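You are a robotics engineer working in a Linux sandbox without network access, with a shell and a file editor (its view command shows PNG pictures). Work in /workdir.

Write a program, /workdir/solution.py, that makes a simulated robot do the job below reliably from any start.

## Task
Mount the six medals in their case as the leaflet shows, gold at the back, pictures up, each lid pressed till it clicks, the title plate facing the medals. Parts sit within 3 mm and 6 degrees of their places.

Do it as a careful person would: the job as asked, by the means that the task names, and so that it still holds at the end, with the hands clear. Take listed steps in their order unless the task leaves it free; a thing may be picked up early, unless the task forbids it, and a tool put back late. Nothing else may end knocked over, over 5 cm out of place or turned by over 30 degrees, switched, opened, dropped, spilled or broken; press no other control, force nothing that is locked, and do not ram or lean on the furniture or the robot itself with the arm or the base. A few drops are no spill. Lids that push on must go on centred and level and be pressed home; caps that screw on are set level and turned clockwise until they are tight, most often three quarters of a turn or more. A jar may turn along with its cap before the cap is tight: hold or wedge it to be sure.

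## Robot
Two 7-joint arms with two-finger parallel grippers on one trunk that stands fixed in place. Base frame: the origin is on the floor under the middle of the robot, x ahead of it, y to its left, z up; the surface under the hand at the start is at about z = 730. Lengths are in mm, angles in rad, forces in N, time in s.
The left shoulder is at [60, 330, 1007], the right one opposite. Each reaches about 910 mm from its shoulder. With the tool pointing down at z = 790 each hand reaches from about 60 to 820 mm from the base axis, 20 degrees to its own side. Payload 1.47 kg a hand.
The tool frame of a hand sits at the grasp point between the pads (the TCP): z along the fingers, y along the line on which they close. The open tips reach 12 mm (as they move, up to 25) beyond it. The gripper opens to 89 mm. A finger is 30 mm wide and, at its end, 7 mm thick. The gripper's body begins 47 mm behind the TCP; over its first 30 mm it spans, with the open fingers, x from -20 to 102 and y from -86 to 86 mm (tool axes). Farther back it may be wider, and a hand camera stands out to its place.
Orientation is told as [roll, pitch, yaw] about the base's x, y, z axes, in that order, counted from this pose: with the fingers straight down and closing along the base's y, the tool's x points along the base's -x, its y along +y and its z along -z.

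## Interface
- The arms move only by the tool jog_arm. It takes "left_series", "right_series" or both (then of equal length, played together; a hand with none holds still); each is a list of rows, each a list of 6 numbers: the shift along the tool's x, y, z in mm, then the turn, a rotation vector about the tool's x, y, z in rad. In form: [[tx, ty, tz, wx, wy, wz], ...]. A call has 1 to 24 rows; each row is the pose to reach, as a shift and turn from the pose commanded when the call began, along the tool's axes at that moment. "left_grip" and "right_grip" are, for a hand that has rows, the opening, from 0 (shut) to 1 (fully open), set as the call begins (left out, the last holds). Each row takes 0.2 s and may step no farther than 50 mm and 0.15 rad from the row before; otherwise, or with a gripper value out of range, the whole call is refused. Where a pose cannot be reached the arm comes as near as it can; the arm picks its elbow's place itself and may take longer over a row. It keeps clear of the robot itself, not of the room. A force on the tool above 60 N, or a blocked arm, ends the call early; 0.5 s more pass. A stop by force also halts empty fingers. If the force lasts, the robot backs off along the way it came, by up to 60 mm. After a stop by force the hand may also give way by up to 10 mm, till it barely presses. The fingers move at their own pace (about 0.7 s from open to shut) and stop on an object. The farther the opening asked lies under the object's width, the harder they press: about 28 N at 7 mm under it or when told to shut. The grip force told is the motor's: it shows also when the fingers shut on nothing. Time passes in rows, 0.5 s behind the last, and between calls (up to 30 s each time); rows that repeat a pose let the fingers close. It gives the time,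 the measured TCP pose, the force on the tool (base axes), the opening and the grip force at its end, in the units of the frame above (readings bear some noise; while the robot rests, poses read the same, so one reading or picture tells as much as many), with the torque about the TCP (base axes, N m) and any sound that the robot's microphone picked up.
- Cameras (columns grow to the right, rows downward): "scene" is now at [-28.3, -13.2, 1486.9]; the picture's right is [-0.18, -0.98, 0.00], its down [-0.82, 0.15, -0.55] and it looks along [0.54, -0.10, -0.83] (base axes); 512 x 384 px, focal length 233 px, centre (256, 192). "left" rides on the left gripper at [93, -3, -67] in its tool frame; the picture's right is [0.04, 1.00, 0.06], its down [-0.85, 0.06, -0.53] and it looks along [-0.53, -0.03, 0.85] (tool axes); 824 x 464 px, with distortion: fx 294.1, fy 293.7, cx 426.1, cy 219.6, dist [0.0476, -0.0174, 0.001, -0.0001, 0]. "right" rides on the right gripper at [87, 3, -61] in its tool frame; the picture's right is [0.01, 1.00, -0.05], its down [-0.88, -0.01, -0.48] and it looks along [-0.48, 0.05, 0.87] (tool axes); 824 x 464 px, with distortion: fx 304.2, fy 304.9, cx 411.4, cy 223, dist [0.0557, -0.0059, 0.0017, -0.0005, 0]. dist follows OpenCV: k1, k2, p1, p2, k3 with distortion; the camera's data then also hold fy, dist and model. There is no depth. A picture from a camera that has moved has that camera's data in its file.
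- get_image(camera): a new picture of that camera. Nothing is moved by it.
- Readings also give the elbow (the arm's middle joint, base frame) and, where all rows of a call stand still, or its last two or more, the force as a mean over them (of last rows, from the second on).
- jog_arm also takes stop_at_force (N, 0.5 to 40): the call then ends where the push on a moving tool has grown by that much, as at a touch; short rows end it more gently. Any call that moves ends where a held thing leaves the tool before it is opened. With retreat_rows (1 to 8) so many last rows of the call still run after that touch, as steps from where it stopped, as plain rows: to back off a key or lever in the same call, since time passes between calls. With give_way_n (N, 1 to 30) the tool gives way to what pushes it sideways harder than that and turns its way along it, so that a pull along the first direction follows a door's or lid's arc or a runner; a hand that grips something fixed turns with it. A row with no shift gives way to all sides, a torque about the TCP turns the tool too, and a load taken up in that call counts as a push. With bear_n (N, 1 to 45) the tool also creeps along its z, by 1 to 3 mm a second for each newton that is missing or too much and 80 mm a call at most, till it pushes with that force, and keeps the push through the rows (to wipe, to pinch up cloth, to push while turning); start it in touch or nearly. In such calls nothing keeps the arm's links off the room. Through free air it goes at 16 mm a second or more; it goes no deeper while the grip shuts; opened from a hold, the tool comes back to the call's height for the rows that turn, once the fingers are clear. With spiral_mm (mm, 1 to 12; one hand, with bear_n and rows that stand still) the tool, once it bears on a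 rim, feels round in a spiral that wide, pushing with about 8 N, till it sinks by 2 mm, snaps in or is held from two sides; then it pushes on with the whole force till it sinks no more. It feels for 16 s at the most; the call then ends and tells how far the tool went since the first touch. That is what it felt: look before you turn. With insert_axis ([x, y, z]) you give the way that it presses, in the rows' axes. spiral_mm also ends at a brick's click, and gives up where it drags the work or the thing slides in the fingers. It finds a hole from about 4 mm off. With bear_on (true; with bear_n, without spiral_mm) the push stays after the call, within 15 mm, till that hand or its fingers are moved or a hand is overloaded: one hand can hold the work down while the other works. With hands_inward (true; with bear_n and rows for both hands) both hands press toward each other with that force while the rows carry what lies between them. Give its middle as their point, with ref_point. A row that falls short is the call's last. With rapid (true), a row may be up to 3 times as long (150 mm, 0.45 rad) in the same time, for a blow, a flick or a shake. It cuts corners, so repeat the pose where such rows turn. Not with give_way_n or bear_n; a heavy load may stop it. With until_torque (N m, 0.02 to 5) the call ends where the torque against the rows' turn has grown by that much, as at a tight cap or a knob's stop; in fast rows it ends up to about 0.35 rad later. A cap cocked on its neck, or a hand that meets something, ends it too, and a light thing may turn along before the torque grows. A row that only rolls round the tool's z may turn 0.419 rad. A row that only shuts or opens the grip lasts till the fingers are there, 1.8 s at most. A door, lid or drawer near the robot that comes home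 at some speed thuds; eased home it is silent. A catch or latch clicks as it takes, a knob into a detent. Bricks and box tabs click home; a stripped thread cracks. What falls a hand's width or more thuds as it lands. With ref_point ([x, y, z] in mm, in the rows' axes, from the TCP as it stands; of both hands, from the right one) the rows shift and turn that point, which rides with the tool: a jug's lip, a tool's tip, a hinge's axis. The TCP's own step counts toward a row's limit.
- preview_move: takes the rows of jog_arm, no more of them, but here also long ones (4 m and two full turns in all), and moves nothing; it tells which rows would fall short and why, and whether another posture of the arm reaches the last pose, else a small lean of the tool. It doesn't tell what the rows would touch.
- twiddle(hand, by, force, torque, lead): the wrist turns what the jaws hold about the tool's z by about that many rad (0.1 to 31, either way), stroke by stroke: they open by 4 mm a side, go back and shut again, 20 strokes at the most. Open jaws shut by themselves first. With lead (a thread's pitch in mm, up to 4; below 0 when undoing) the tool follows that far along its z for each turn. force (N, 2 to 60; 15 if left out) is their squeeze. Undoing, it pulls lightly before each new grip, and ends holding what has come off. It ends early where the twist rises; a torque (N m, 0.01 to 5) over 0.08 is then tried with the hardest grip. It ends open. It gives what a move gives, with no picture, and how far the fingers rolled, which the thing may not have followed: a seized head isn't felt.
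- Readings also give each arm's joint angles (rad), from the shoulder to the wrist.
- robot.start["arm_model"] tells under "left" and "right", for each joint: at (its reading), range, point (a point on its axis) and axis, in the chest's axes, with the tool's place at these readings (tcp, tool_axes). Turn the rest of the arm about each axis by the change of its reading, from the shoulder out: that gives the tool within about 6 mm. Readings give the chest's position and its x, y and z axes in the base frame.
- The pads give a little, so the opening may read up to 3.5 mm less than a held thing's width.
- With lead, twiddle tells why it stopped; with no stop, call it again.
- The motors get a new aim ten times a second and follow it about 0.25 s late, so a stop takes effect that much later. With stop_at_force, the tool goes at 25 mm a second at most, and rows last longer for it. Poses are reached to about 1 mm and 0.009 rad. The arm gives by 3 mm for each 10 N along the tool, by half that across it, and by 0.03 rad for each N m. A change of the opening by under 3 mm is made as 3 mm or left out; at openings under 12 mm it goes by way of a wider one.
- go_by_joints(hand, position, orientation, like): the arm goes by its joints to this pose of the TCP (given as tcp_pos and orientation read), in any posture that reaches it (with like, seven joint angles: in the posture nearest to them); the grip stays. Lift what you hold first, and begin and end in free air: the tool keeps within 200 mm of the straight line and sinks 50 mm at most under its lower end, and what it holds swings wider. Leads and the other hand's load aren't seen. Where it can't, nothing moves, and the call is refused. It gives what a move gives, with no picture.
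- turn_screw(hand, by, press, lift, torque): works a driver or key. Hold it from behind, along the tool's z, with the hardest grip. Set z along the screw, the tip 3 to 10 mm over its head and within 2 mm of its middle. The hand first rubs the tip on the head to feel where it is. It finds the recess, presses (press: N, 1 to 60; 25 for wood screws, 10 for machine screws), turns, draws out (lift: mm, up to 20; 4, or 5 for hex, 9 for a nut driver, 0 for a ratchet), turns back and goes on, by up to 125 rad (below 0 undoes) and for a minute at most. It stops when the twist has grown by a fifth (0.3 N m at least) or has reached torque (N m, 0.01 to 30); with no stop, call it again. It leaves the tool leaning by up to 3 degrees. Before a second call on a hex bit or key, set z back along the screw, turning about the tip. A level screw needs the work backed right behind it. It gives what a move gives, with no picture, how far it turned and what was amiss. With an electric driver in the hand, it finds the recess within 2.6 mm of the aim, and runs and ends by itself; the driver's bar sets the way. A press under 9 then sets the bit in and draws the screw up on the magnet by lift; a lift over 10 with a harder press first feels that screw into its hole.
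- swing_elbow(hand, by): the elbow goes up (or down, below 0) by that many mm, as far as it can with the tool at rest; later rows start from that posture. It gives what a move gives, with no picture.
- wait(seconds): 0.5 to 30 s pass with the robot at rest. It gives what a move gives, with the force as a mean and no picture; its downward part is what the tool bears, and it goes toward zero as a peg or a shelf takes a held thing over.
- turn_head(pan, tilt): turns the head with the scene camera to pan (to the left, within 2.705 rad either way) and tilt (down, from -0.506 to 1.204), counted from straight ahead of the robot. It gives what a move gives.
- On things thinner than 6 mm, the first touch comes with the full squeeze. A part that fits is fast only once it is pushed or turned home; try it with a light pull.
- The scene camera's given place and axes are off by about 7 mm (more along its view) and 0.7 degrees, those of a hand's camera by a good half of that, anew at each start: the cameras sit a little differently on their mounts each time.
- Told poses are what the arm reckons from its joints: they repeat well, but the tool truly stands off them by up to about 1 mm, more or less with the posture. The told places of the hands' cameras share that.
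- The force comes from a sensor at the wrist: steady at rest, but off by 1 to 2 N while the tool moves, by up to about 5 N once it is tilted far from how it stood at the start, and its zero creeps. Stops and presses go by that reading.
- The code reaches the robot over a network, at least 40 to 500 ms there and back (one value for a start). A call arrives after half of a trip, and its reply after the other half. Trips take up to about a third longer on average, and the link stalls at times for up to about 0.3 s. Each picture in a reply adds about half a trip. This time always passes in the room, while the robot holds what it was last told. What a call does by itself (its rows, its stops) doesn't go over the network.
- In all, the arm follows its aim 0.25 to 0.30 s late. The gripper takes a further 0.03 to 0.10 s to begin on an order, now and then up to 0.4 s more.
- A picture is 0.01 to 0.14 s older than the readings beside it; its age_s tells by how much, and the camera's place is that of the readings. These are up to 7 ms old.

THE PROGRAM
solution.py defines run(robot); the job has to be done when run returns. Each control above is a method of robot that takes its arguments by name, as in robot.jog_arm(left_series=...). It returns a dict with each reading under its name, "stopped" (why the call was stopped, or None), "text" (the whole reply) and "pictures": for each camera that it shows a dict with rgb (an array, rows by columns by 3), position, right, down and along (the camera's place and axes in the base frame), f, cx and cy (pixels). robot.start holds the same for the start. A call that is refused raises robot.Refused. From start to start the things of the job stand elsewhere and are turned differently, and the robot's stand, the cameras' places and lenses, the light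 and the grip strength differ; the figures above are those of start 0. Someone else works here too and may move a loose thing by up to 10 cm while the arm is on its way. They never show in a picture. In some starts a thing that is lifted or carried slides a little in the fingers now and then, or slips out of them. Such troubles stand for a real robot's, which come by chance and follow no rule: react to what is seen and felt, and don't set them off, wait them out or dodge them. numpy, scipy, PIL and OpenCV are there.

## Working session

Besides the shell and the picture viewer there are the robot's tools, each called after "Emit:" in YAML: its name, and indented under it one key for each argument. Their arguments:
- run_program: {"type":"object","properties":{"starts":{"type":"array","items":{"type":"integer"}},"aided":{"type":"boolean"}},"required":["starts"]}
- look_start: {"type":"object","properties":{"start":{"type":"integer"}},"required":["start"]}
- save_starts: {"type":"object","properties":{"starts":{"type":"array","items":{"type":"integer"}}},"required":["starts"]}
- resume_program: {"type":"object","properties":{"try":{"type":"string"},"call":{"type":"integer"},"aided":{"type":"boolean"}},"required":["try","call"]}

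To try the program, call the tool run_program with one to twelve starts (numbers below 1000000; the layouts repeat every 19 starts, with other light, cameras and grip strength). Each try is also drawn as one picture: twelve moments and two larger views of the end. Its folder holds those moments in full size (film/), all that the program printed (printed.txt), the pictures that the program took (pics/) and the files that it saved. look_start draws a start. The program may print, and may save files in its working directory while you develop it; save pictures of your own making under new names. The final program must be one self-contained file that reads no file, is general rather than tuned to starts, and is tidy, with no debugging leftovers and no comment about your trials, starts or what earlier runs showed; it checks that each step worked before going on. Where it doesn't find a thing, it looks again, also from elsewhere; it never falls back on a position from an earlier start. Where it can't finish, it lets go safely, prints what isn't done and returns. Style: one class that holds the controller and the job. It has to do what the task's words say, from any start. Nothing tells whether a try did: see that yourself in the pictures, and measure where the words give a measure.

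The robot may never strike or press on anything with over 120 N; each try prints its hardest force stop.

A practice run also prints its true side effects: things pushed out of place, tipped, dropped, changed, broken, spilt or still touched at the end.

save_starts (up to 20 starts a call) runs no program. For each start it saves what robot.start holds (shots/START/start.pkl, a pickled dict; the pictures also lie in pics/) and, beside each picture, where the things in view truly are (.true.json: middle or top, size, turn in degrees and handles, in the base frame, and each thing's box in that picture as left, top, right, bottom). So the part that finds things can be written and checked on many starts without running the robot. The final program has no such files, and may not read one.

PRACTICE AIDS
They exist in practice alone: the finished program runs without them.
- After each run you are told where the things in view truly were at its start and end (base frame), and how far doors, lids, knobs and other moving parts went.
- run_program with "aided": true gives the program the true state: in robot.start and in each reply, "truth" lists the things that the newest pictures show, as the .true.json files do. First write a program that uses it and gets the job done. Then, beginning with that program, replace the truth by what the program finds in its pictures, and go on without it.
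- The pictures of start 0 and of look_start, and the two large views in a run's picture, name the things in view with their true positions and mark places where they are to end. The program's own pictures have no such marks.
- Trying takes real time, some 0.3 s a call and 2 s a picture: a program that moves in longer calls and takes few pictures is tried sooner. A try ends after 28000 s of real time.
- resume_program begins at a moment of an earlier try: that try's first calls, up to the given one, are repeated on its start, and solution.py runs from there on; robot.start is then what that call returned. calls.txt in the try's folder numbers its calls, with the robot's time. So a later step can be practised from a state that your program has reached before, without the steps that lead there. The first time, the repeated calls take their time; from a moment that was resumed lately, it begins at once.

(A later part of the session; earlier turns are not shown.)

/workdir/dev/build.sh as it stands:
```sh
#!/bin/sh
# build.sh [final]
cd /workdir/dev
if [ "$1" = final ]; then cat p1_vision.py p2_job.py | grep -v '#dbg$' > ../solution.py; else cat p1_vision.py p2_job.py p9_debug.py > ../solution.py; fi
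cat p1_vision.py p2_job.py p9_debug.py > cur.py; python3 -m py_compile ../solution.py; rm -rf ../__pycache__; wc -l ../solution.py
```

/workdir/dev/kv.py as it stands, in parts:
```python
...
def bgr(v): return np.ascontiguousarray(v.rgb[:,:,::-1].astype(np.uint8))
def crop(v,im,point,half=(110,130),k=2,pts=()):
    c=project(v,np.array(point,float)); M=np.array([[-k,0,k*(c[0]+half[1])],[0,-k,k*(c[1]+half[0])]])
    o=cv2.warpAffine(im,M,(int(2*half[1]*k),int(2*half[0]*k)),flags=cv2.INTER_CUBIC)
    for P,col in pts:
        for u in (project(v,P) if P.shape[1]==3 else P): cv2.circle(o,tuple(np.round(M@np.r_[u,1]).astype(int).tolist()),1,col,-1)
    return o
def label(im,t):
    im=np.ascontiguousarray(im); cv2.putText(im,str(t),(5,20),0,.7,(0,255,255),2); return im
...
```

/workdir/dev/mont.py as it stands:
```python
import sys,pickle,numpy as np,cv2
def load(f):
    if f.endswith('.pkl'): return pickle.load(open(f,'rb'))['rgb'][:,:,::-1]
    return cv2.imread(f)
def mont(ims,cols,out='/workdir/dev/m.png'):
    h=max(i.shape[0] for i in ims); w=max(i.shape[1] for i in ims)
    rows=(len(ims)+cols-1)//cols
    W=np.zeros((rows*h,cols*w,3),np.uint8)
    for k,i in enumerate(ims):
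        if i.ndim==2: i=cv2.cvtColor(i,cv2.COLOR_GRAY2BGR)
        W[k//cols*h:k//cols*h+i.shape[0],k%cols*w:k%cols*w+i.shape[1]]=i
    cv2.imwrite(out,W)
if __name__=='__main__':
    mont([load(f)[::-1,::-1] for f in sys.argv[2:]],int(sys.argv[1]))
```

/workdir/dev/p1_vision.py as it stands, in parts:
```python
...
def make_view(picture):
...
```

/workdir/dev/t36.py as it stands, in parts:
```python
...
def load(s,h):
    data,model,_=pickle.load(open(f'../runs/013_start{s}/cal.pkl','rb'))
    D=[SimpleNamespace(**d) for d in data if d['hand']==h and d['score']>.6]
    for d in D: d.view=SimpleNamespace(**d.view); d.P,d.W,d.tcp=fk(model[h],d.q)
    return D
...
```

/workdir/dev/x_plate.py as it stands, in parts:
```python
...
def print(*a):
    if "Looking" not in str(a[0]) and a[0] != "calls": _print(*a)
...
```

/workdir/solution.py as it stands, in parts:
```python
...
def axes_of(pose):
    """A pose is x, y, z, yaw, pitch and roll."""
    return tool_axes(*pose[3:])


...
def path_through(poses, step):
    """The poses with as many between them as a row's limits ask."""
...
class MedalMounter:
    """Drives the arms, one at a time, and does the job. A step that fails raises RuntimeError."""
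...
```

Emit:
run_program:
  starts: [382,388,389,391,392,393,394,395,396,397,398,380]

```text
start 382: the program ran to its end; ended at 940 s after 552 calls; force stops 0; side effects: none; picture: runs/021_start382/film.png
truly, at the start (base frame, mm): large capsule middle [518.0, 301.0, 744.0], turned 46.0 degrees; large gold medal middle [386.0, 371.0, 749.0], turned -75.0 degrees; large capsule middle [628.0, 333.0, 744.0], turned 50.0 degrees; large silver medal middle [420.0, -161.0, 749.0], turned 59.0 degrees; medium capsule middle [616.0, 523.0, 744.0], turned -179.0 degrees; medium gold medal middle [393.0, 284.0, 749.0], turned -114.0 degrees; medium capsule middle [322.0, 438.0, 744.0], turned -176.0 degrees; medium silver medal middle [422.0, -84.0, 749.0], turned 71.0 degrees; small capsule middle [509.0, -290.0, 744.0], turned -108.0 degrees; small gold medal middle [377.0, 445.0, 749.0], turned 97.0 degrees; small capsule middle [646.0, -97.0, 744.0], turned -5.0 degrees; small silver medal middle [433.0, -239.0, 749.0], turned -93.0 degrees; title plate middle [377.0, 101.0, 755.0], turned 94.0 degrees; large capsule lid middle [611.0, -175.0, 742.0], turned -5.0 degrees; large capsule lid middle [483.0, -64.0, 742.0], turned -21.0 degrees; medium capsule lid middle [617.0, -240.0, 742.0], turned -127.0 degrees
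truly, at the end (base frame, mm): large capsule middle [534.0, 186.0, 756.0], turned 38.0 degrees; large gold medal middle [534.0, 187.0, 759.0], turned -85.0 degrees; large capsule middle [463.0, 179.0, 756.0], turned 19.0 degrees; large silver medal middle [464.0, 179.0, 759.0], turned -89.0 degrees; medium capsule middle [469.0, 103.0, 756.0], turned 149.0 degrees; medium gold medal middle [539.0, 109.0, 759.0], turned -86.0 degrees; medium capsule middle [539.0, 109.0, 756.0], turned 146.0 degrees; medium silver medal middle [469.0, 103.0, 759.0], turned -84.0 degrees; small capsule middle [474.0, 34.0, 756.0], turned -59.0 degrees; small gold medal middle [545.0, 40.0, 759.0], turned -86.0 degrees; small capsule middle [545.0, 40.0, 756.0], turned -6.0 degrees; small silver medal middle [474.0, 34.0, 759.0], turned -87.0 degrees; title plate middle [589.0, 117.0, 773.0], turned -86.0 degrees; large capsule lid middle [463.0, 179.0, 762.0], turned 32.0 degrees; large capsule lid middle [534.0, 186.0, 762.0], turned -22.0 degrees; medium capsule lid middle [469.0, 103.0, 762.0], turned -113.0 degrees
The medals and the title plate are mounted.

start 388: the program ran to its end; ended at 1179 s after 620 calls; force stops 0; side effects: none; picture: runs/021_start388/film.png
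truly, at the start (base frame, mm): large capsule middle [780.0, 84.0, 746.0], turned 12.0 degrees; large gold medal middle [538.0, -352.0, 750.0], turned 100.0 degrees; large capsule middle [512.0, 103.0, 746.0], turned 68.0 degrees; large silver medal middle [586.0, 184.0, 750.0], turned 107.0 degrees; medium capsule middle [611.0, -379.0, 746.0], turned 137.0 degrees; medium gold medal middle [574.0, 100.0, 750.0], turned -73.0 degrees; medium capsule middle [816.0, 169.0, 746.0], turned 84.0 degrees; medium silver medal middle [548.0, -272.0, 750.0], turned -73.0 degrees; small capsule middle [739.0, -288.0, 746.0], turned 111.0 degrees; small gold medal middle [530.0, -421.0, 750.0], turned 77.0 degrees; small capsule middle [606.0, -482.0, 746.0], turned 71.0 degrees; small silver medal middle [590.0, 264.0, 750.0], turned -108.0 degrees; title plate middle [534.0, -80.0, 757.0], turned 85.0 degrees; large capsule lid middle [691.0, -355.0, 744.0], turned 9.0 degrees; large capsule lid middle [629.0, -267.0, 744.0], turned 174.0 degrees; medium capsule lid middle [759.0, -447.0, 744.0], turned 80.0 degrees
truly, at the end (base frame, mm): large capsule middle [703.0, -22.0, 758.0], turned 8.0 degrees; large gold medal middle [703.0, -22.0, 760.0], turned -94.0 degrees; large capsule middle [633.0, -16.0, 758.0], turned 68.0 degrees; large silver medal middle [633.0, -17.0, 760.0], turned -94.0 degrees; medium capsule middle [696.0, -99.0, 758.0], turned 155.0 degrees; medium gold medal middle [696.0, -99.0, 760.0], turned -95.0 degrees; medium capsule middle [626.0, -92.0, 758.0], turned 48.0 degrees; medium silver medal middle [625.0, -92.0, 760.0], turned -93.0 degrees; small capsule middle [690.0, -169.0, 758.0], turned 119.0 degrees; small gold medal middle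 [690.0, -170.0, 760.0], turned -95.0 degrees; small capsule middle [619.0, -162.0, 758.0], turned 114.0 degrees; small silver medal middle [619.0, -162.0, 760.0], turned -95.0 degrees; title plate middle [747.0, -99.0, 774.0], turned -95.0 degrees; large capsule lid middle [703.0, -22.0, 763.0], turned 25.0 degrees; large capsule lid middle [633.0, -16.0, 763.0], turned -177.0 degrees; medium capsule lid middle [696.0, -99.0, 763.0], turned 108.0 degrees
The medals and the title plate are mounted.

start 389: the program ran to its end; ended at 1183 s after 637 calls; force stops 0; side effects: none; picture: runs/021_start389/film.png
truly, at the start (base frame, mm): large capsule middle [774.0, 363.0, 753.0], turned 10.0 degrees; large gold medal middle [545.0, 220.0, 758.0], turned -101.0 degrees; large capsule middle [691.0, -249.0, 753.0], turned -77.0 degrees; large silver medal middle [612.0, -325.0, 758.0], turned 75.0 degrees; medium capsule middle [484.0, 327.0, 753.0], turned -10.0 degrees; medium gold medal middle [561.0, 139.0, 758.0], turned 102.0 degrees; medium capsule middle [489.0, 160.0, 753.0], turned 60.0 degrees; medium silver medal middle [603.0, -240.0, 758.0], turned 110.0 degrees; small capsule middle [756.0, -440.0, 753.0], turned -77.0 degrees; small gold medal middle [535.0, 306.0, 758.0], turned 98.0 degrees; small capsule middle [650.0, 212.0, 753.0], turned -81.0 degrees; small silver medal middle [617.0, -409.0, 758.0], turned 85.0 degrees; title plate middle [564.0, -34.0, 765.0], turned 101.0 degrees; large capsule lid middle [800.0, -321.0, 751.0], turned 164.0 degrees; large capsule lid middle [612.0, 282.0, 751.0], turned 131.0 degrees; medium capsule lid middle [857.0, -375.0, 751.0], turned -9.0 degrees
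truly, at the end (base frame, mm): large capsule middle [711.0, 41.0, 766.0], turned -5.0 degrees; large gold medal middle [711.0, 42.0, 769.0], turned -85.0 degrees; large capsule middle [638.0, 32.0, 766.0], turned -58.0 degrees; large silver medal middle [638.0, 33.0, 769.0], turned -83.0 degrees; medium capsule middle [721.0, -39.0, 766.0], turned -23.0 degrees; medium gold medal middle [721.0, -39.0, 769.0], turned -82.0 degrees; medium capsule middle [647.0, -47.0, 766.0], turned 57.0 degrees; medium silver medal middle [647.0, -48.0, 769.0], turned -83.0 degrees; small capsule middle [729.0, -112.0, 766.0], turned -50.0 degrees; small gold medal middle [729.0, -112.0, 769.0], turned -83.0 degrees; small capsule middle [656.0, -120.0, 766.0], turned -82.0 degrees; small silver medal middle [655.0, -119.0, 769.0], turned -84.0 degrees; title plate middle [772.0, -29.0, 783.0], turned -83.0 degrees; large capsule lid middle [638.0, 32.0, 772.0], turned -171.0 degrees; large capsule lid middle [711.0, 41.0, 772.0], turned 125.0 degrees; medium capsule lid middle [721.0, -39.0, 772.0], turned 36.0 degrees
Looking again, because a part was no longer where it had been
The medals and the title plate are mounted.

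start 391: the program ran to its end; ended at 1250 s after 679 calls; force stops 0; side effects: none; picture: runs/021_start391/film.png
truly, at the start (base frame, mm): large capsule middle [653.0, 321.0, 743.0], turned 107.0 degrees; large gold medal middle [536.0, -289.0, 747.0], turned 102.0 degrees; large capsule middle [450.0, 162.0, 740.0], turned 12.0 degrees; large silver medal middle [528.0, 280.0, 747.0], turned -113.0 degrees; medium capsule middle [713.0, 357.0, 743.0], turned -41.0 degrees; medium gold medal middle [530.0, 200.0, 747.0], turned -70.0 degrees; medium capsule middle [490.0, 328.0, 743.0], turned -117.0 degrees; medium silver medal middle [537.0, -203.0, 747.0], turned -112.0 degrees; small capsule middle [684.0, 161.0, 743.0], turned -52.0 degrees; small gold medal middle [532.0, -370.0, 747.0], turned 80.0 degrees; small capsule middle [477.0, 234.0, 743.0], turned 61.0 degrees; small silver medal middle [530.0, 364.0, 747.0], turned 87.0 degrees; title plate middle [485.0, -18.0, 754.0], turned 91.0 degrees; large capsule lid middle [790.0, -261.0, 741.0], turned 90.0 degrees; large capsule lid middle [632.0, -182.0, 741.0], turned 44.0 degrees; medium capsule lid middle [716.0, -375.0, 741.0], turned -86.0 degrees
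truly, at the end (base frame, mm): large capsule middle [603.0, 74.0, 756.0], turned 89.0 degrees; large gold medal middle [677.0, 74.0, 758.0], turned -89.0 degrees; large capsule middle [677.0, 74.0, 756.0], turned 16.0 degrees; large silver medal middle [602.0, 75.0, 758.0], turned -88.0 degrees; medium capsule middle [602.0, -8.0, 756.0], turned -57.0 degrees; medium gold medal middle [677.0, -7.0, 758.0], turned -91.0 degrees; medium capsule middle [677.0, -7.0, 756.0], turned 161.0 degrees; medium silver medal middle [602.0, -7.0, 758.0], turned -89.0 degrees; small capsule middle [602.0, -83.0, 756.0], turned 147.0 degrees; small gold medal middle [677.0, -82.0, 758.0], turned -92.0 degrees; small capsule middle [677.0, -82.0, 756.0], turned 62.0 degrees; small silver medal middle [602.0, -83.0, 758.0], turned -89.0 degrees; title plate middle [731.0, -2.0, 773.0], turned -90.0 degrees; large capsule lid middle [677.0, 74.0, 762.0], turned 104.0 degrees; large capsule lid middle [603.0, 74.0, 763.0], turned 72.0 degrees; medium capsule lid middle [602.0, -8.0, 762.0], turned -63.0 degrees
Looking again, because stopped in row 12 (left hand): the held thing left the tool; the commanded pose is now the measured one
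Looking again, because the title plate did not go into its slot
The medals and the title plate are mounted.

start 392: the program ran to its end; ended at 913 s after 537 calls; force stops 0; side effects: none; picture: runs/021_start392/film.png
truly, at the start (base frame, mm): large capsule middle [591.0, 249.0, 754.0], turned -127.0 degrees; large gold medal middle [434.0, -198.0, 758.0], turned -122.0 degrees; large capsule middle [342.0, 437.0, 754.0], turned 2.0 degrees; large silver medal middle [405.0, 348.0, 758.0], turned 75.0 degrees; medium capsule middle [520.0, 467.0, 754.0], turned -132.0 degrees; medium gold medal middle [415.0, 267.0, 758.0], turned -94.0 degrees; medium capsule middle [532.0, -176.0, 754.0], turned 83.0 degrees; medium silver medal middle [434.0, -121.0, 758.0], turned -72.0 degrees; small capsule middle [504.0, 361.0, 754.0], turned 94.0 degrees; small gold medal middle [405.0, 431.0, 758.0], turned -88.0 degrees; small capsule middle [341.0, 327.0, 754.0], turned -18.0 degrees; small silver medal middle [444.0, -282.0, 758.0], turned 69.0 degrees; title plate middle [393.0, 75.0, 765.0], turned 93.0 degrees; large capsule lid middle [673.0, -248.0, 752.0], turned 40.0 degrees; large capsule lid middle [496.0, -89.0, 752.0], turned -122.0 degrees; medium capsule lid middle [612.0, -262.0, 752.0], turned -153.0 degrees
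truly, at the end (base frame, mm): large capsule middle [558.0, 159.0, 766.0], turned 174.0 degrees; large gold medal middle [558.0, 159.0, 769.0], turned -89.0 degrees; large capsule middle [485.0, 155.0, 766.0], turned -33.0 degrees; large silver medal middle [485.0, 155.0, 769.0], turned -87.0 degrees; medium capsule middle [489.0, 76.0, 766.0], turned -165.0 degrees; medium gold medal middle [563.0, 80.0, 769.0], turned -85.0 degrees; medium capsule middle [563.0, 81.0, 766.0], turned 88.0 degrees; medium silver medal middle [489.0, 76.0, 769.0], turned -86.0 degrees; small capsule middle [493.0, 3.0, 766.0], turned 75.0 degrees; small gold medal middle [566.0, 7.0, 769.0], turned -89.0 degrees; small capsule middle [566.0, 6.0, 766.0], turned -30.0 degrees; small silver medal middle [494.0, 3.0, 769.0], turned -87.0 degrees; title plate middle [614.0, 87.0, 783.0], turned -87.0 degrees; large capsule lid middle [485.0, 155.0, 772.0], turned 55.0 degrees; large capsule lid middle [558.0, 159.0, 772.0], turned -75.0 degrees; medium capsule lid middle [489.0, 76.0, 772.0], turned -140.0 degrees
The medals and the title plate are mounted.

start 393: the program ran to its end; ended at 1042 s after 586 calls; force stops 0; side effects: none; picture: runs/021_start393/film.png
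truly, at the start (base frame, mm): large capsule middle [689.0, -389.0, 744.0], turned 76.0 degrees; large gold medal middle [518.0, -382.0, 748.0], turned -84.0 degrees; large capsule middle [466.0, 117.0, 744.0], turned -136.0 degrees; large silver medal middle [536.0, 150.0, 748.0], turned -82.0 degrees; medium capsule middle [717.0, -463.0, 744.0], turned 30.0 degrees; medium gold medal middle [525.0, 74.0, 748.0], turned -85.0 degrees; medium capsule middle [798.0, 229.0, 739.0], turned -92.0 degrees; medium silver medal middle [521.0, -302.0, 748.0], turned -92.0 degrees; small capsule middle [636.0, 143.0, 744.0], turned -61.0 degrees; small gold medal middle [536.0, 236.0, 748.0], turned 83.0 degrees; small capsule middle [572.0, -509.0, 744.0], turned -172.0 degrees; small silver medal middle [514.0, -464.0, 748.0], turned -101.0 degrees; title plate middle [470.0, -124.0, 754.0], turned 102.0 degrees; large capsule lid middle [613.0, -304.0, 741.0], turned 38.0 degrees; large capsule lid middle [646.0, 68.0, 741.0], turned 81.0 degrees; medium capsule lid middle [593.0, -383.0, 741.0], turned 145.0 degrees
truly, at the end (base frame, mm): large capsule middle [664.0, -46.0, 756.0], turned 100.0 degrees; large gold medal middle [664.0, -47.0, 758.0], turned -89.0 degrees; large capsule middle [591.0, -44.0, 756.0], turned -138.0 degrees; large silver medal middle [591.0, -44.0, 758.0], turned -93.0 degrees; medium capsule middle [660.0, -124.0, 756.0], turned 55.0 degrees; medium gold medal middle [660.0, -124.0, 758.0], turned -93.0 degrees; medium capsule middle [589.0, -121.0, 756.0], turned -100.0 degrees; medium silver medal middle [589.0, -121.0, 758.0], turned -92.0 degrees; small capsule middle [586.0, -192.0, 756.0], turned -81.0 degrees; small gold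 medal middle [658.0, -195.0, 758.0], turned -89.0 degrees; small capsule middle [658.0, -195.0, 756.0], turned -141.0 degrees; small silver medal middle [586.0, -192.0, 758.0], turned -91.0 degrees; title plate middle [711.0, -121.0, 772.0], turned -92.0 degrees; large capsule lid middle [591.0, -44.0, 761.0], turned 51.0 degrees; large capsule lid middle [664.0, -46.0, 761.0], turned 80.0 degrees; medium capsule lid middle [660.0, -124.0, 761.0], turned 166.0 degrees
The medals and the title plate are mounted.

start 394: the program ran to its end; ended at 973 s after 568 calls; force stops 0; side effects: none; picture: runs/021_start394/film.png
truly, at the start (base frame, mm): large capsule middle [592.0, 338.0, 756.0], turned 101.0 degrees; large gold medal middle [583.0, -284.0, 761.0], turned -85.0 degrees; large capsule middle [783.0, -293.0, 756.0], turned 92.0 degrees; large silver medal middle [524.0, 261.0, 761.0], turned 68.0 degrees; medium capsule middle [453.0, 301.0, 756.0], turned -51.0 degrees; medium gold medal middle [573.0, -200.0, 761.0], turned -87.0 degrees; medium capsule middle [447.0, 172.0, 752.0], turned -74.0 degrees; medium silver medal middle [532.0, 177.0, 761.0], turned -97.0 degrees; small capsule middle [719.0, -369.0, 756.0], turned -120.0 degrees; small gold medal middle [596.0, -369.0, 761.0], turned 81.0 degrees; small silver medal middle [508.0, 341.0, 761.0], turned 116.0 degrees; title plate middle [511.0, -29.0, 767.0], turned 106.0 degrees; large capsule lid middle [601.0, 223.0, 754.0], turned 87.0 degrees; large capsule lid middle [682.0, -215.0, 754.0], turned 171.0 degrees; medium capsule lid middle [845.0, -341.0, 754.0], turned 34.0 degrees; medium capsule lid middle [694.0, -286.0, 754.0], turned -179.0 degrees
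truly, at the end (base frame, mm): large capsule middle [683.0, 80.0, 769.0], turned 87.0 degrees; large gold medal middle [684.0, 80.0, 771.0], turned -84.0 degrees; large capsule middle [612.0, 70.0, 769.0], turned 115.0 degrees; large silver medal middle [612.0, 70.0, 771.0], turned -85.0 degrees; medium capsule middle [693.0, 1.0, 769.0], turned -58.0 degrees; medium gold medal middle [693.0, 0.0, 771.0], turned -82.0 degrees; medium capsule middle [620.0, -8.0, 769.0], turned -72.0 degrees; medium silver medal middle [620.0, -8.0, 771.0], turned -84.0 degrees; small capsule middle [702.0, -72.0, 769.0], turned -100.0 degrees; small gold medal middle [702.0, -72.0, 771.0], turned -82.0 degrees; small capsule middle [630.0, -80.0, 769.0], turned -103.0 degrees; small silver medal middle [630.0, -80.0, 771.0], turned -81.0 degrees; title plate middle [744.0, 11.0, 786.0], turned -83.0 degrees; large capsule lid middle [683.0, 80.0, 774.0], turned 85.0 degrees; large capsule lid middle [612.0, 70.0, 774.0], turned -164.0 degrees; medium capsule lid middle [693.0, 1.0, 774.0], turned 56.0 degrees
The medals and the title plate are mounted.

start 395: the program ran to its end; ended at 1140 s after 567 calls; force stops 0; side effects: none; picture: runs/021_start395/film.png
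truly, at the start (base frame, mm): large capsule middle [603.0, 293.0, 749.0], turned -124.0 degrees; large gold medal middle [443.0, 367.0, 753.0], turned -98.0 degrees; large capsule middle [515.0, 386.0, 749.0], turned 113.0 degrees; large silver medal middle [487.0, -175.0, 753.0], turned -91.0 degrees; medium capsule middle [656.0, -260.0, 749.0], turned 154.0 degrees; medium gold medal middle [476.0, -89.0, 753.0], turned 86.0 degrees; medium capsule middle [373.0, 304.0, 746.0], turned -49.0 degrees; medium silver medal middle [453.0, 283.0, 753.0], turned 112.0 degrees; small capsule middle [680.0, -99.0, 749.0], turned -169.0 degrees; small gold medal middle [492.0, -253.0, 753.0], turned -58.0 degrees; small capsule middle [521.0, 448.0, 749.0], turned -100.0 degrees; small silver medal middle [439.0, 446.0, 753.0], turned 112.0 degrees; title plate middle [429.0, 94.0, 760.0], turned 93.0 degrees; large capsule lid middle [696.0, -159.0, 747.0], turned -88.0 degrees; large capsule lid middle [553.0, -99.0, 747.0], turned 108.0 degrees; medium capsule lid middle [633.0, 502.0, 747.0], turned 169.0 degrees
truly, at the end (base frame, mm): large capsule middle [599.0, 183.0, 761.0], turned -138.0 degrees; large gold medal middle [599.0, 182.0, 764.0], turned -88.0 degrees; large capsule middle [527.0, 177.0, 761.0], turned 83.0 degrees; large silver medal middle [527.0, 177.0, 764.0], turned -88.0 degrees; medium capsule middle [533.0, 101.0, 761.0], turned 172.0 degrees; medium gold medal middle [604.0, 105.0, 764.0], turned -87.0 degrees; medium capsule middle [604.0, 105.0, 761.0], turned 131.0 degrees; medium silver medal middle [533.0, 101.0, 764.0], turned -85.0 degrees; small capsule middle [538.0, 29.0, 761.0], turned -130.0 degrees; small gold medal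 middle [610.0, 34.0, 764.0], turned -83.0 degrees; small capsule middle [610.0, 34.0, 761.0], turned -122.0 degrees; small silver medal middle [539.0, 29.0, 764.0], turned -86.0 degrees; title plate middle [655.0, 113.0, 778.0], turned -86.0 degrees; large capsule lid middle [599.0, 183.0, 767.0], turned -79.0 degrees; large capsule lid middle [527.0, 177.0, 767.0], turned 104.0 degrees; medium capsule lid middle [533.0, 101.0, 767.0], turned 137.0 degrees
Looking again, because stopped in row 4 (left hand): the held thing left the tool; the commanded pose is now the measured one
The medals and the title plate are mounted.

start 396: the program ran to its end; ended at 1104 s after 570 calls; force stops 0; side effects: none; picture: runs/021_start396/film.png
truly, at the start (base frame, mm): large capsule middle [629.0, -269.0, 744.0], turned 175.0 degrees; large gold medal middle [568.0, 166.0, 748.0], turned -109.0 degrees; large capsule middle [628.0, 142.0, 744.0], turned 84.0 degrees; large silver medal middle [545.0, -365.0, 748.0], turned 70.0 degrees; medium capsule middle [747.0, 158.0, 744.0], turned 161.0 degrees; medium gold medal middle [561.0, 92.0, 748.0], turned 100.0 degrees; medium capsule middle [657.0, -366.0, 744.0], turned -16.0 degrees; medium silver medal middle [543.0, -284.0, 748.0], turned 112.0 degrees; small capsule middle [495.0, 251.0, 742.0], turned 73.0 degrees; small gold medal middle [540.0, -441.0, 748.0], turned 93.0 degrees; small capsule middle [495.0, 89.0, 744.0], turned 135.0 degrees; small silver medal middle [568.0, 242.0, 748.0], turned -109.0 degrees; title plate middle [527.0, -96.0, 754.0], turned 88.0 degrees; large capsule lid middle [725.0, -377.0, 742.0], turned 107.0 degrees; large capsule lid middle [730.0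, 59.0, 742.0], turned -172.0 degrees; medium capsule lid middle [700.0, -468.0, 742.0], turned -97.0 degrees
truly, at the end (base frame, mm): large capsule middle [691.0, -31.0, 756.0], turned -175.0 degrees; large gold medal middle [691.0, -31.0, 758.0], turned -92.0 degrees; large capsule middle [622.0, -27.0, 756.0], turned 80.0 degrees; large silver medal middle [621.0, -27.0, 758.0], turned -92.0 degrees; medium capsule middle [619.0, -103.0, 756.0], turned 154.0 degrees; medium gold medal middle [689.0, -107.0, 758.0], turned -91.0 degrees; medium capsule middle [688.0, -106.0, 756.0], turned 4.0 degrees; medium silver medal middle [619.0, -102.0, 758.0], turned -91.0 degrees; small capsule middle [686.0, -177.0, 756.0], turned -110.0 degrees; small gold medal middle [685.0, -177.0, 758.0], turned -91.0 degrees; small capsule middle [615.0, -174.0, 756.0], turned 136.0 degrees; small silver medal middle [615.0, -173.0, 758.0], turned -91.0 degrees; title plate middle [738.0, -105.0, 772.0], turned -92.0 degrees; large capsule lid middle [691.0, -31.0, 761.0], turned 128.0 degrees; large capsule lid middle [622.0, -27.0, 761.0], turned 156.0 degrees; medium capsule lid middle [688.0, -106.0, 761.0], turned -68.0 degrees
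The medals and the title plate are mounted.

start 397: the program ran to its end; ended at 1184 s after 605 calls; force stops 0; side effects: none; picture: runs/021_start397/film.png
truly, at the start (base frame, mm): large capsule middle [588.0, 277.0, 754.0], turned 115.0 degrees; large gold medal middle [487.0, -323.0, 758.0], turned 79.0 degrees; large capsule middle [672.0, 229.0, 754.0], turned -138.0 degrees; large silver medal middle [488.0, 231.0, 758.0], turned 78.0 degrees; medium capsule middle [561.0, 131.0, 754.0], turned -101.0 degrees; medium gold medal middle [480.0, 143.0, 758.0], turned -65.0 degrees; medium capsule middle [399.0, 338.0, 749.0], turned 42.0 degrees; medium silver medal middle [486.0, -244.0, 758.0], turned -83.0 degrees; small capsule middle [714.0, 104.0, 754.0], turned -86.0 degrees; small gold medal middle [489.0, 308.0, 758.0], turned -112.0 degrees; small capsule middle [717.0, 319.0, 754.0], turned 147.0 degrees; small silver medal middle [484.0, -401.0, 758.0], turned -106.0 degrees; title plate middle [431.0, -41.0, 765.0], turned 75.0 degrees; large capsule lid middle [710.0, -306.0, 752.0], turned 30.0 degrees; large capsule lid middle [605.0, -249.0, 752.0], turned -55.0 degrees; medium capsule lid middle [655.0, -392.0, 752.0], turned -164.0 degrees
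truly, at the end (base frame, mm): large capsule middle [551.0, 27.0, 766.0], turned 101.0 degrees; large gold medal middle [624.0, 26.0, 769.0], turned -90.0 degrees; large capsule middle [624.0, 26.0, 766.0], turned -147.0 degrees; large silver medal middle [551.0, 26.0, 769.0], turned -90.0 degrees; medium capsule middle [624.0, -52.0, 766.0], turned -102.0 degrees; medium gold medal middle [624.0, -52.0, 769.0], turned -89.0 degrees; medium capsule middle [551.0, -52.0, 766.0], turned -147.0 degrees; medium silver medal middle [551.0, -52.0, 769.0], turned -92.0 degrees; small capsule middle [550.0, -125.0, 766.0], turned -86.0 degrees; small gold medal middle [623.0, -125.0, 769.0], turned -90.0 degrees; small capsule middle [623.0, -125.0, 766.0], turned 126.0 degrees; small silver medal middle [550.0, -125.0, 769.0], turned -89.0 degrees; title plate middle [676.0, -48.0, 783.0], turned -90.0 degrees; large capsule lid middle [551.0, 27.0, 772.0], turned 46.0 degrees; large capsule lid middle [624.0, 26.0, 772.0], turned -46.0 degrees; medium capsule lid middle [551.0, -52.0, 772.0], turned -139.0 degrees
Looking again, because a part did not settle in its seat
The medals and the title plate are mounted.

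start 398: the program ran to its end; ended at 986 s after 524 calls; force stops 0; side effects: none; picture: runs/021_start398/film.png
truly, at the start (base frame, mm): large capsule middle [630.0, 170.0, 746.0], turned -53.0 degrees; large gold medal middle [475.0, -281.0, 750.0], turned -62.0 degrees; large capsule middle [655.0, -239.0, 746.0], turned -127.0 degrees; large silver medal middle [470.0, 256.0, 750.0], turned -89.0 degrees; medium capsule middle [702.0, -366.0, 746.0], turned 43.0 degrees; medium gold medal middle [474.0, -199.0, 750.0], turned -106.0 degrees; medium capsule middle [707.0, 355.0, 746.0], turned 87.0 degrees; medium silver medal middle [466.0, 172.0, 750.0], turned -92.0 degrees; small capsule middle [376.0, 373.0, 734.0], turned 54.0 degrees; small gold medal middle [474.0, 331.0, 750.0], turned -107.0 degrees; small capsule middle [667.0, -180.0, 746.0], turned -169.0 degrees; small silver medal middle [468.0, -360.0, 750.0], turned -110.0 degrees; title plate middle [442.0, -15.0, 756.0], turned 90.0 degrees; large capsule lid middle [411.0, 134.0, 744.0], turned 142.0 degrees; large capsule lid middle [527.0, -233.0, 744.0], turned 103.0 degrees; medium capsule lid middle [701.0, 285.0, 744.0], turned 91.0 degrees
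truly, at the end (base frame, mm): large capsule middle [536.0, 59.0, 758.0], turned -52.0 degrees; large gold medal middle [608.0, 58.0, 760.0], turned -90.0 degrees; large capsule middle [608.0, 58.0, 758.0], turned -117.0 degrees; large silver medal middle [536.0, 59.0, 760.0], turned -92.0 degrees; medium capsule middle [607.0, -19.0, 758.0], turned 70.0 degrees; medium gold medal middle [607.0, -19.0, 760.0], turned -90.0 degrees; medium capsule middle [536.0, -18.0, 758.0], turned 59.0 degrees; medium silver medal middle [536.0, -18.0, 760.0], turned -93.0 degrees; small capsule middle [536.0, -89.0, 758.0], turned -124.0 degrees; small gold medal middle [607.0, -90.0, 760.0], turned -89.0 degrees; small capsule middle [607.0, -90.0, 758.0], turned -103.0 degrees; small silver medal middle [536.0, -89.0, 760.0], turned -90.0 degrees; title plate middle [658.0, -15.0, 774.0], turned -90.0 degrees; large capsule lid middle [536.0, 59.0, 763.0], turned 144.0 degrees; large capsule lid middle [608.0, 58.0, 763.0], turned 110.0 degrees; medium capsule lid middle [536.0, -18.0, 763.0], turned 76.0 degrees
The medals and the title plate are mounted.

start 380: the program ran to its end; ended at 931 s after 529 calls; force stops 0; side effects: none; picture: runs/021_start380/film.png
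truly, at the start (base frame, mm): large capsule middle [467.0, -360.0, 748.0], turned 175.0 degrees; large gold medal middle [406.0, 135.0, 753.0], turned -58.0 degrees; large capsule middle [590.0, 24.0, 748.0], turned 124.0 degrees; large silver medal middle [373.0, -416.0, 753.0], turned -72.0 degrees; medium capsule middle [610.0, -523.0, 748.0], turned -28.0 degrees; medium gold medal middle [380.0, -339.0, 753.0], turned 81.0 degrees; medium capsule middle [475.0, -438.0, 748.0], turned 34.0 degrees; medium silver medal middle [402.0, 54.0, 753.0], turned -79.0 degrees; small capsule middle [608.0, 236.0, 748.0], turned -68.0 degrees; small gold medal middle [372.0, -501.0, 753.0], turned 63.0 degrees; small capsule middle [457.0, -511.0, 748.0], turned 78.0 degrees; small silver medal middle [409.0, 215.0, 753.0], turned 74.0 degrees; title plate middle [337.0, -153.0, 759.0], turned 69.0 degrees; large capsule lid middle [557.0, -447.0, 746.0], turned -101.0 degrees; large capsule lid middle [473.0, 170.0, 746.0], turned -120.0 degrees; medium capsule lid middle [639.0, 182.0, 746.0], turned 161.0 degrees
truly, at the end (base frame, mm): large capsule middle [534.0, -76.0, 761.0], turned -166.0 degrees; large gold medal middle [534.0, -76.0, 763.0], turned -95.0 degrees; large capsule middle [462.0, -73.0, 761.0], turned 125.0 degrees; large silver medal middle [461.0, -73.0, 763.0], turned -94.0 degrees; medium capsule middle [457.0, -150.0, 761.0], turned 6.0 degrees; medium gold medal middle [531.0, -154.0, 763.0], turned -92.0 degrees; medium capsule middle [530.0, -154.0, 761.0], turned 64.0 degrees; medium silver medal middle [457.0, -150.0, 763.0], turned -92.0 degrees; small capsule middle [526.0, -228.0, 761.0], turned -120.0 degrees; small gold medal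 middle [526.0, -228.0, 763.0], turned -90.0 degrees; small capsule middle [453.0, -223.0, 761.0], turned 120.0 degrees; small silver medal middle [454.0, -223.0, 763.0], turned -93.0 degrees; title plate middle [582.0, -154.0, 778.0], turned -93.0 degrees; large capsule lid middle [462.0, -73.0, 766.0], turned -72.0 degrees; large capsule lid middle [534.0, -76.0, 766.0], turned -122.0 degrees; medium capsule lid middle [530.0, -154.0, 766.0], turned 153.0 degrees
The medals and the title plate are mounted.
```

```bash
cd /workdir/runs/021_start391 && cat printed.txt; ls pics | wc -l; ls film; ls pics | tail -4; cat pics/$(ls pics | grep json | tail -1); head -3 calls.txt
```

```text
Looking again, because stopped in row 12 (left hand): the held thing left the tool; the commanded pose is now the measured one
Looking again, because the title plate did not go into its slot
The medals and the title plate are mounted.
374
00_0s.png
01_31s.png
02_82s.png
03_123s.png
04_208s.png
05_302s.png
06_419s.png
07_580s.png
08_796s.png
09_932s.png
10_1089s.png
11_1250s.png
723_right.json
723_right.png
730_right.json
730_right.png
{"position": [617.0, -0.9, 924.1], "right": [-0.0724, 0.9949, -0.07], "down": [0.7937, 0.0999, 0.6002], "along": [0.6041, -0.0121, -0.7969], "f": 322.1, "cx": 416.9, "cy": 227.4, "fy": 321.7, "dist": [0.0256, 0.0016, -0.0015, -0.0002, 0], "model": "radial", "age_s": 0.041}1 0.1 s get_image
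2 5.3 s go_by_joints
3 5.5 s get_image
```

View /workdir/runs/021_start391/film.png

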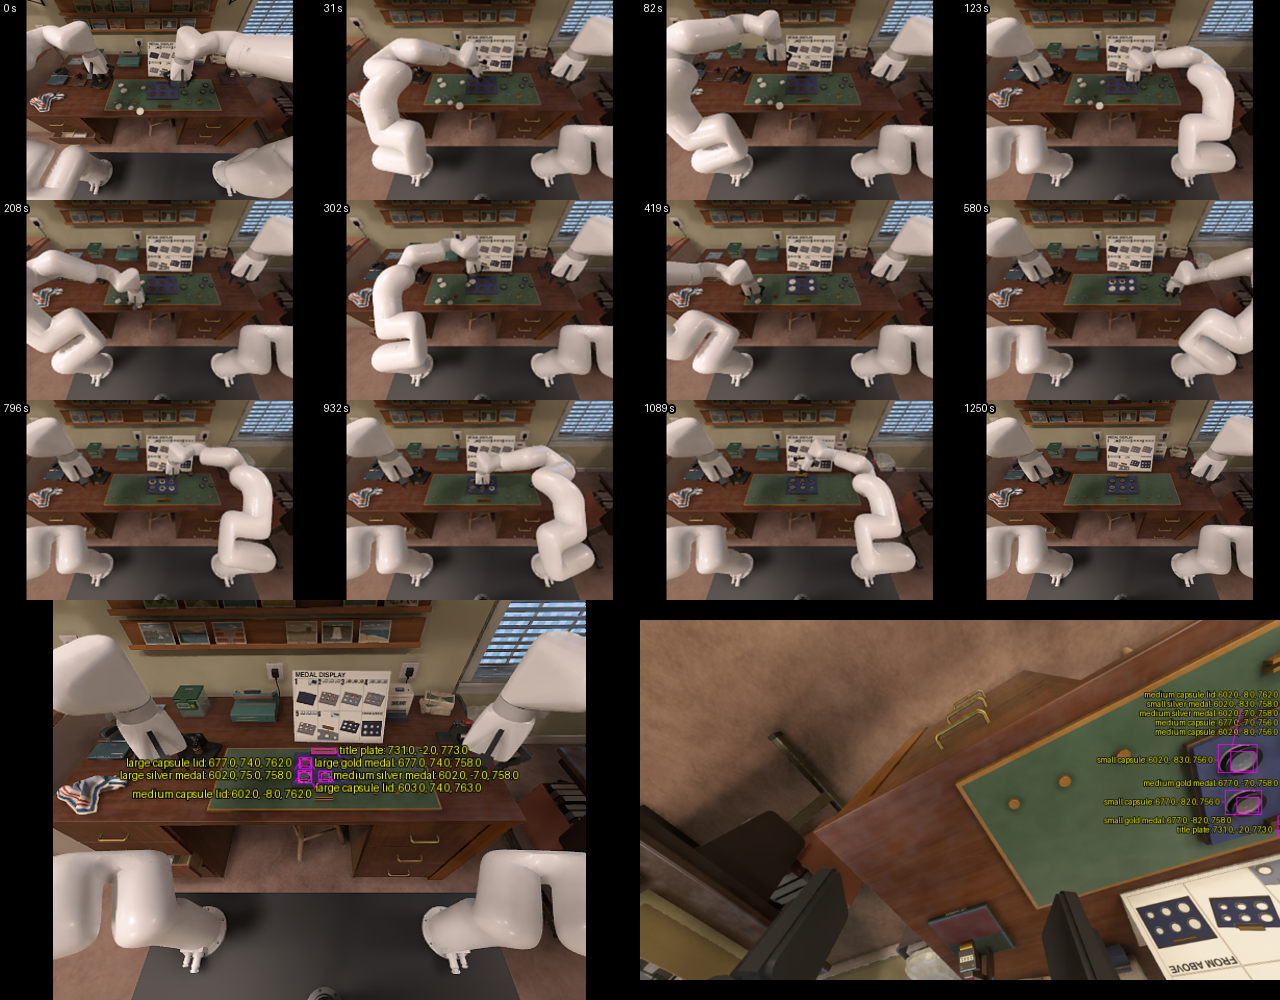

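```bash
cd /workdir/dev && cat pv.py | head -30; python3 - <<'E'
import glob,json,os
for f in sorted(glob.glob('/workdir/runs/021_start391/pics/*.json'),key=lambda f:int(os.path.basename(f).split('_')[0]))[-82:]:
    print(os.path.basename(f)[:-5],[round(x) for x in json.load(open(f))['position']],end='; ')
E
```

```text
"""pv.py RUN x y z [from to [half]]: top-down crops round a point from all views that see it"""
from kv import *
r=sys.argv[1]; P=np.array(sys.argv[2:5],float); lo,hi=(int(a) for a in (sys.argv[5:7] or (0,9999))); half=float((sys.argv[7:] or [70])[0])
ims=[]
for c in sorted(kept(r)):
    if not lo<=c<=hi: continue
    v=SimpleNamespace(**kept(r)[c][0][2]); u=project(v,P)
    if not(30<u[0]<794 and 20<u[1]<444 and (P-v.eye)@v.axes[2]>0): continue
    v,j,h=getv(r,c); g=level_grid(P,(half,half),half/80)
    ims.append(label(sample(v.rgb,project(v,g))[:,:,::-1].astype(np.uint8),f'{c}{h.name[0]}'))
ims=ims[::max(1,-(-len(ims)//48))]
mont(ims,8)
384_left [439, 264, 853]; 391_left [526, 27, 868]; 396_left [526, 27, 878]; 397_left [526, 27, 878]; 399_left [455, 282, 914]; 401_left [449, 332, 874]; 405_left [619, 358, 855]; 413_left [512, -82, 868]; 418_left [511, -83, 879]; 419_left [511, -83, 879]; 424_right [556, -91, 915]; 426_right [548, -147, 876]; 429_right [551, -136, 846]; 436_right [510, 79, 869]; 441_right [510, 79, 873]; 448_right [510, 79, 894]; 450_right [684, -110, 898]; 452_right [683, -169, 869]; 455_right [700, -141, 842]; 462_right [588, -77, 865]; 468_right [588, -78, 869]; 475_right [584, -79, 883]; 477_right [707, -167, 891]; 479_right [705, -223, 862]; 482_right [696, -235, 832]; 489_right [580, 78, 859]; 495_right [582, 78, 860]; 502_right [581, 78, 868]; 505_right [568, -246, 916]; 507_right [558, -300, 875]; 510_right [557, -300, 847];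 517_right [584, -3, 870]; 523_right [586, -3, 875]; 530_right [583, -3, 883]; 532_right [641, -285, 914]; 534_right [632, -333, 875]; 537_right [633, -336, 848]; 544_right [509, -3, 872]; 550_right [511, -4, 874]; 557_right [508, -4, 884]; 559_right [575, -319, 914]; 561_right [568, -365, 875]; 564_right [567, -368, 849]; 571_right [510, -78, 872]; 577_right [511, -79, 875]; 584_right [509, -80, 884]; 586_right [487, 74, 885]; 588_right [574, 16, 878]; 590_right [404, 12, 879]; 593_right [481, -69, 922]; 599_right [731, 47, 932]; 603_right [736, 49, 923]; 609_right [735, 49, 921]; 613_right [734, 50, 921]; 617_right [735, 50, 921]; 621_right [735, 53, 921]; 625_right [735, 51, 921]; 629_right [734, 53, 921]; 633_right [735, 49, 921]; 637_right [735, 53, 925]; 642_right [736, 52, 921]; 646_right [735, 51, 921]; 650_right [736, 53, 921]; 654_right [735, 50, 922]; 658_right [736, 54, 921]; 662_right [736, 51, 925]; 666_right [735, 52, 921]; 670_right [734, 52, 921]; 674_right [734, 51, 921]; 678_right [735, 53, 921]; 683_right [734, 51, 921]; 687_right [735, 53, 921]; 697_right [605, -167, 882]; 703_right [566, 94, 1001]; 705_right [553, -165, 986]; 707_right [605, -127, 886]; 709_right [520, -187, 880]; 711_right [690, -186, 880]; 713_right [605, -168, 922]; 719_right [730, 49, 931]; 723_right [735, 49, 920]; 730_right [617, -1, 924]; 
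```

```bash
cd /workdir/dev && ./build.sh final && cmp ../solution.py ../runs/021_start391/solution.py && cp ../solution.py final_v019.py
cat > x_probe.py <<'E'

def run(robot):
    job = MedalMounter.__new__(MedalMounter)
    r = robot.start
    def go(p, step=40.0, **k):
        nonlocal r
        now = np.r_[r["right_tcp_pos"], r["right_orientation"][::-1]]
        path = path_through([now, np.array(p, float)], step)[1:]
        path = (path + path[-1:] * 3)[:24]
        A = axes_of(now)
        r = robot.jog_arm(right_series=[np.r_[(q - now)[:3] @ A, Rotation.from_matrix(A.T @ axes_of(q)).as_rotvec()].tolist() for q in path], **k)
    go([560, -150, 900, 0, 0, 0], right_grip=0.0)
    for name, x, y in (("silver S", 602, -83), ("gold S", 677, -82), ("gold M", 677, -7), ("silver M", 602, -8), ("gold L", 677, 74), ("silver L", 603, 74), ("silver M", 602, -8), ("silver L", 603, 74)):
        go([x, y, 806, 0, 0, 0])
        go([x, y, 787, 0, 0, 0], step=1.0, stop_at_force=3.0)
        a = r["right_tcp_pos"][2]
        r = robot.jog_arm(right_series=[[0] * 6] * 8, bear_n=5)
        print(name, "touch", a, "at 5 N", r["right_tcp_pos"][2], r["right_force"], r.get("heard"))
        if name == "silver L" and "again" in vars(job):
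            for f in (12, 20, 29, 38, 45):
                r = robot.jog_arm(right_series=[[0] * 6] * 8, bear_n=f, give_way_n=2.0)
                print("   press", f, r["right_tcp_pos"][2], r["right_force"], r.get("heard"))
        if name == "silver L": job.again = 1
        go([x, y, 806, 0, 0, 0])
    go([450, -350, 1000, 0, 0, 0])
E
cat final_v019.py x_probe.py > ../solution.py; tail -2 ../runs/021_start391/calls.txt
```

```text
1690 ../solution.py
678 1246.5 s jog_arm
679 1249.8 s go_by_joints
```

Emit:
resume_program:
  try: "021_start391"
  call: 679
  aided: true

```text
start 391: the program ran to its end; ended at 1349 s after 39 calls; force stops 0; side effects: none; picture: runs/022_start391/film.png
truly, at the start (base frame, mm): large capsule middle [653.0, 321.0, 743.0], turned 107.0 degrees; large gold medal middle [536.0, -289.0, 747.0], turned 102.0 degrees; large capsule middle [450.0, 162.0, 740.0], turned 12.0 degrees; large silver medal middle [528.0, 280.0, 747.0], turned -113.0 degrees; medium capsule middle [713.0, 357.0, 743.0], turned -41.0 degrees; medium gold medal middle [530.0, 200.0, 747.0], turned -70.0 degrees; medium capsule middle [490.0, 328.0, 743.0], turned -117.0 degrees; medium silver medal middle [537.0, -203.0, 747.0], turned -112.0 degrees; small capsule middle [684.0, 161.0, 743.0], turned -52.0 degrees; small gold medal middle [532.0, -370.0, 747.0], turned 80.0 degrees; small capsule middle [477.0, 234.0, 743.0], turned 61.0 degrees; small silver medal middle [530.0, 364.0, 747.0], turned 87.0 degrees; title plate middle [485.0, -18.0, 754.0], turned 91.0 degrees; large capsule lid middle [790.0, -261.0, 741.0], turned 90.0 degrees; large capsule lid middle [632.0, -182.0, 741.0], turned 44.0 degrees; medium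 capsule lid middle [716.0, -375.0, 741.0], turned -86.0 degrees
truly, at the end (base frame, mm): large capsule middle [603.0, 75.0, 756.0], turned 89.0 degrees; large gold medal middle [677.0, 75.0, 758.0], turned -91.0 degrees; large capsule middle [677.0, 75.0, 756.0], turned 14.0 degrees; large silver medal middle [603.0, 75.0, 758.0], turned -88.0 degrees; medium capsule middle [602.0, -7.0, 756.0], turned -56.0 degrees; medium gold medal middle [677.0, -7.0, 758.0], turned -91.0 degrees; medium capsule middle [678.0, -7.0, 756.0], turned 161.0 degrees; medium silver medal middle [601.0, -7.0, 758.0], turned -89.0 degrees; small capsule middle [602.0, -83.0, 756.0], turned 147.0 degrees; small gold medal middle [677.0, -82.0, 758.0], turned -92.0 degrees; small capsule middle [678.0, -82.0, 756.0], turned 61.0 degrees; small silver medal middle [602.0, -83.0, 758.0], turned -89.0 degrees; title plate middle [731.0, -2.0, 773.0], turned -90.0 degrees; large capsule lid middle [677.0, 75.0, 762.0], turned 102.0 degrees; large capsule lid middle [603.0, 75.0, 763.0], turned 72.0 degrees; medium capsule lid middle [602.0, -7.0, 762.0], turned -63.0 degrees
silver S touch 790.3 at 5 N 790.0 [-0.3, 1.1, 4.0] None
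gold S touch 790.4 at 5 N 789.8 [-1.2, 0.4, 4.8] None
gold M touch 790.1 at 5 N 789.8 [-1.4, 0.5, 4.7] None
silver M touch 790.1 at 5 N 789.9 [0.3, 1.4, 3.6] None
gold L touch 801.1 at 5 N 789.9 [-1.5, 0.5, 4.6] None
silver L touch 791.6 at 5 N 791.4 [-0.2, -0.2, 3.8] None
silver M touch 790.0 at 5 N 789.9 [-1.5, -0.1, 5.0] None
silver L touch 791.4 at 5 N 791.1 [-1.8, 0.2, 4.8] None
   press 12 790.9 [-1.5, -1.6, 12.3] None
   press 20 790.6 [-2.4, -1.0, 19.1] None
   press 29 790.5 [-0.8, -0.8, 28.5] None
   press 38 790.3 [-1.1, -0.1, 37.2] None
   press 45 791.4 [-2.5, -1.1, 3.2] None
```

```bash
cd /workdir/dev && cp final_v019.py ../solution.py && ls ../runs | tail -3
```

```text
021_start397
021_start398
022_start391
```

```bash
cd /workdir/dev && cat > t47.py <<'E'
import glob,os,json,sys
from kv import *
d='/workdir/runs/021_start391'
F=sorted([f for f in glob.glob(d+'/pics/*.png') if '/000_' not in f],key=lambda f:int(os.path.basename(f).split('_')[0]))
C=[l.split() for l in open(d+'/calls.txt')]
G=[int(c[0]) for c in C if c[3]=='get_image']
print(len(F),len(G))
M={int(os.path.basename(f).split('_')[0]):(g,f) for f,g in zip(F,G)}
for a,b in ((436,450),(462,475),(489,502)):
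    print([' '.join(c) for c in C[M[a][0]-1:M[b][0]]])
ims=[]
for n,P in ((436,[603,74,775]),(441,[603,74,762]),(448,[603,74,762]),(502,[677,74,762]),(590,[603,74,762]),(590,[602,-8,762]),(599,[603,74,762]),(599,[602,-8,762])):
    f=M[n][1]; p=json.load(open(f[:-3]+'json')); p['rgb']=cv2.imread(f)[:,:,::-1]; v=make_view(p)
    ims.append(label(crop(v,bgr(v),P,(80,90),2.2),n))
mont(ims,4)
E
python3 t47.py
```

```text
184 184
['391 743.0 s get_image', '392 745.1 s jog_arm', '393 748.2 s jog_arm', '394 750.0 s jog_arm', '395 751.9 s jog_arm', '396 752.1 s get_image', '397 754.6 s jog_arm', '398 756.8 s jog_arm', '399 759.7 s jog_arm', '400 761.2 s jog_arm', '401 763.4 s jog_arm', '402 763.6 s get_image', '403 766.5 s jog_arm', '404 766.8 s get_image']
['416 787.3 s get_image', '417 789.4 s jog_arm', '418 792.4 s jog_arm', '419 794.2 s jog_arm', '420 796.1 s jog_arm', '421 796.3 s get_image', '422 798.2 s jog_arm', '423 800.4 s jog_arm', '424 802.9 s jog_arm', '425 805.3 s jog_arm', '426 806.9 s jog_arm', '427 809.0 s jog_arm', '428 809.2 s get_image']
['442 833.1 s get_image', '443 835.5 s jog_arm', '444 838.2 s jog_arm', '445 839.9 s jog_arm', '446 841.9 s jog_arm', '447 842.1 s get_image', '448 844.0 s jog_arm', '449 845.9 s jog_arm', '450 848.7 s jog_arm', '451 851.1 s jog_arm', '452 852.6 s jog_arm', '453 854.8 s jog_arm', '454 855.0 s get_image']
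```

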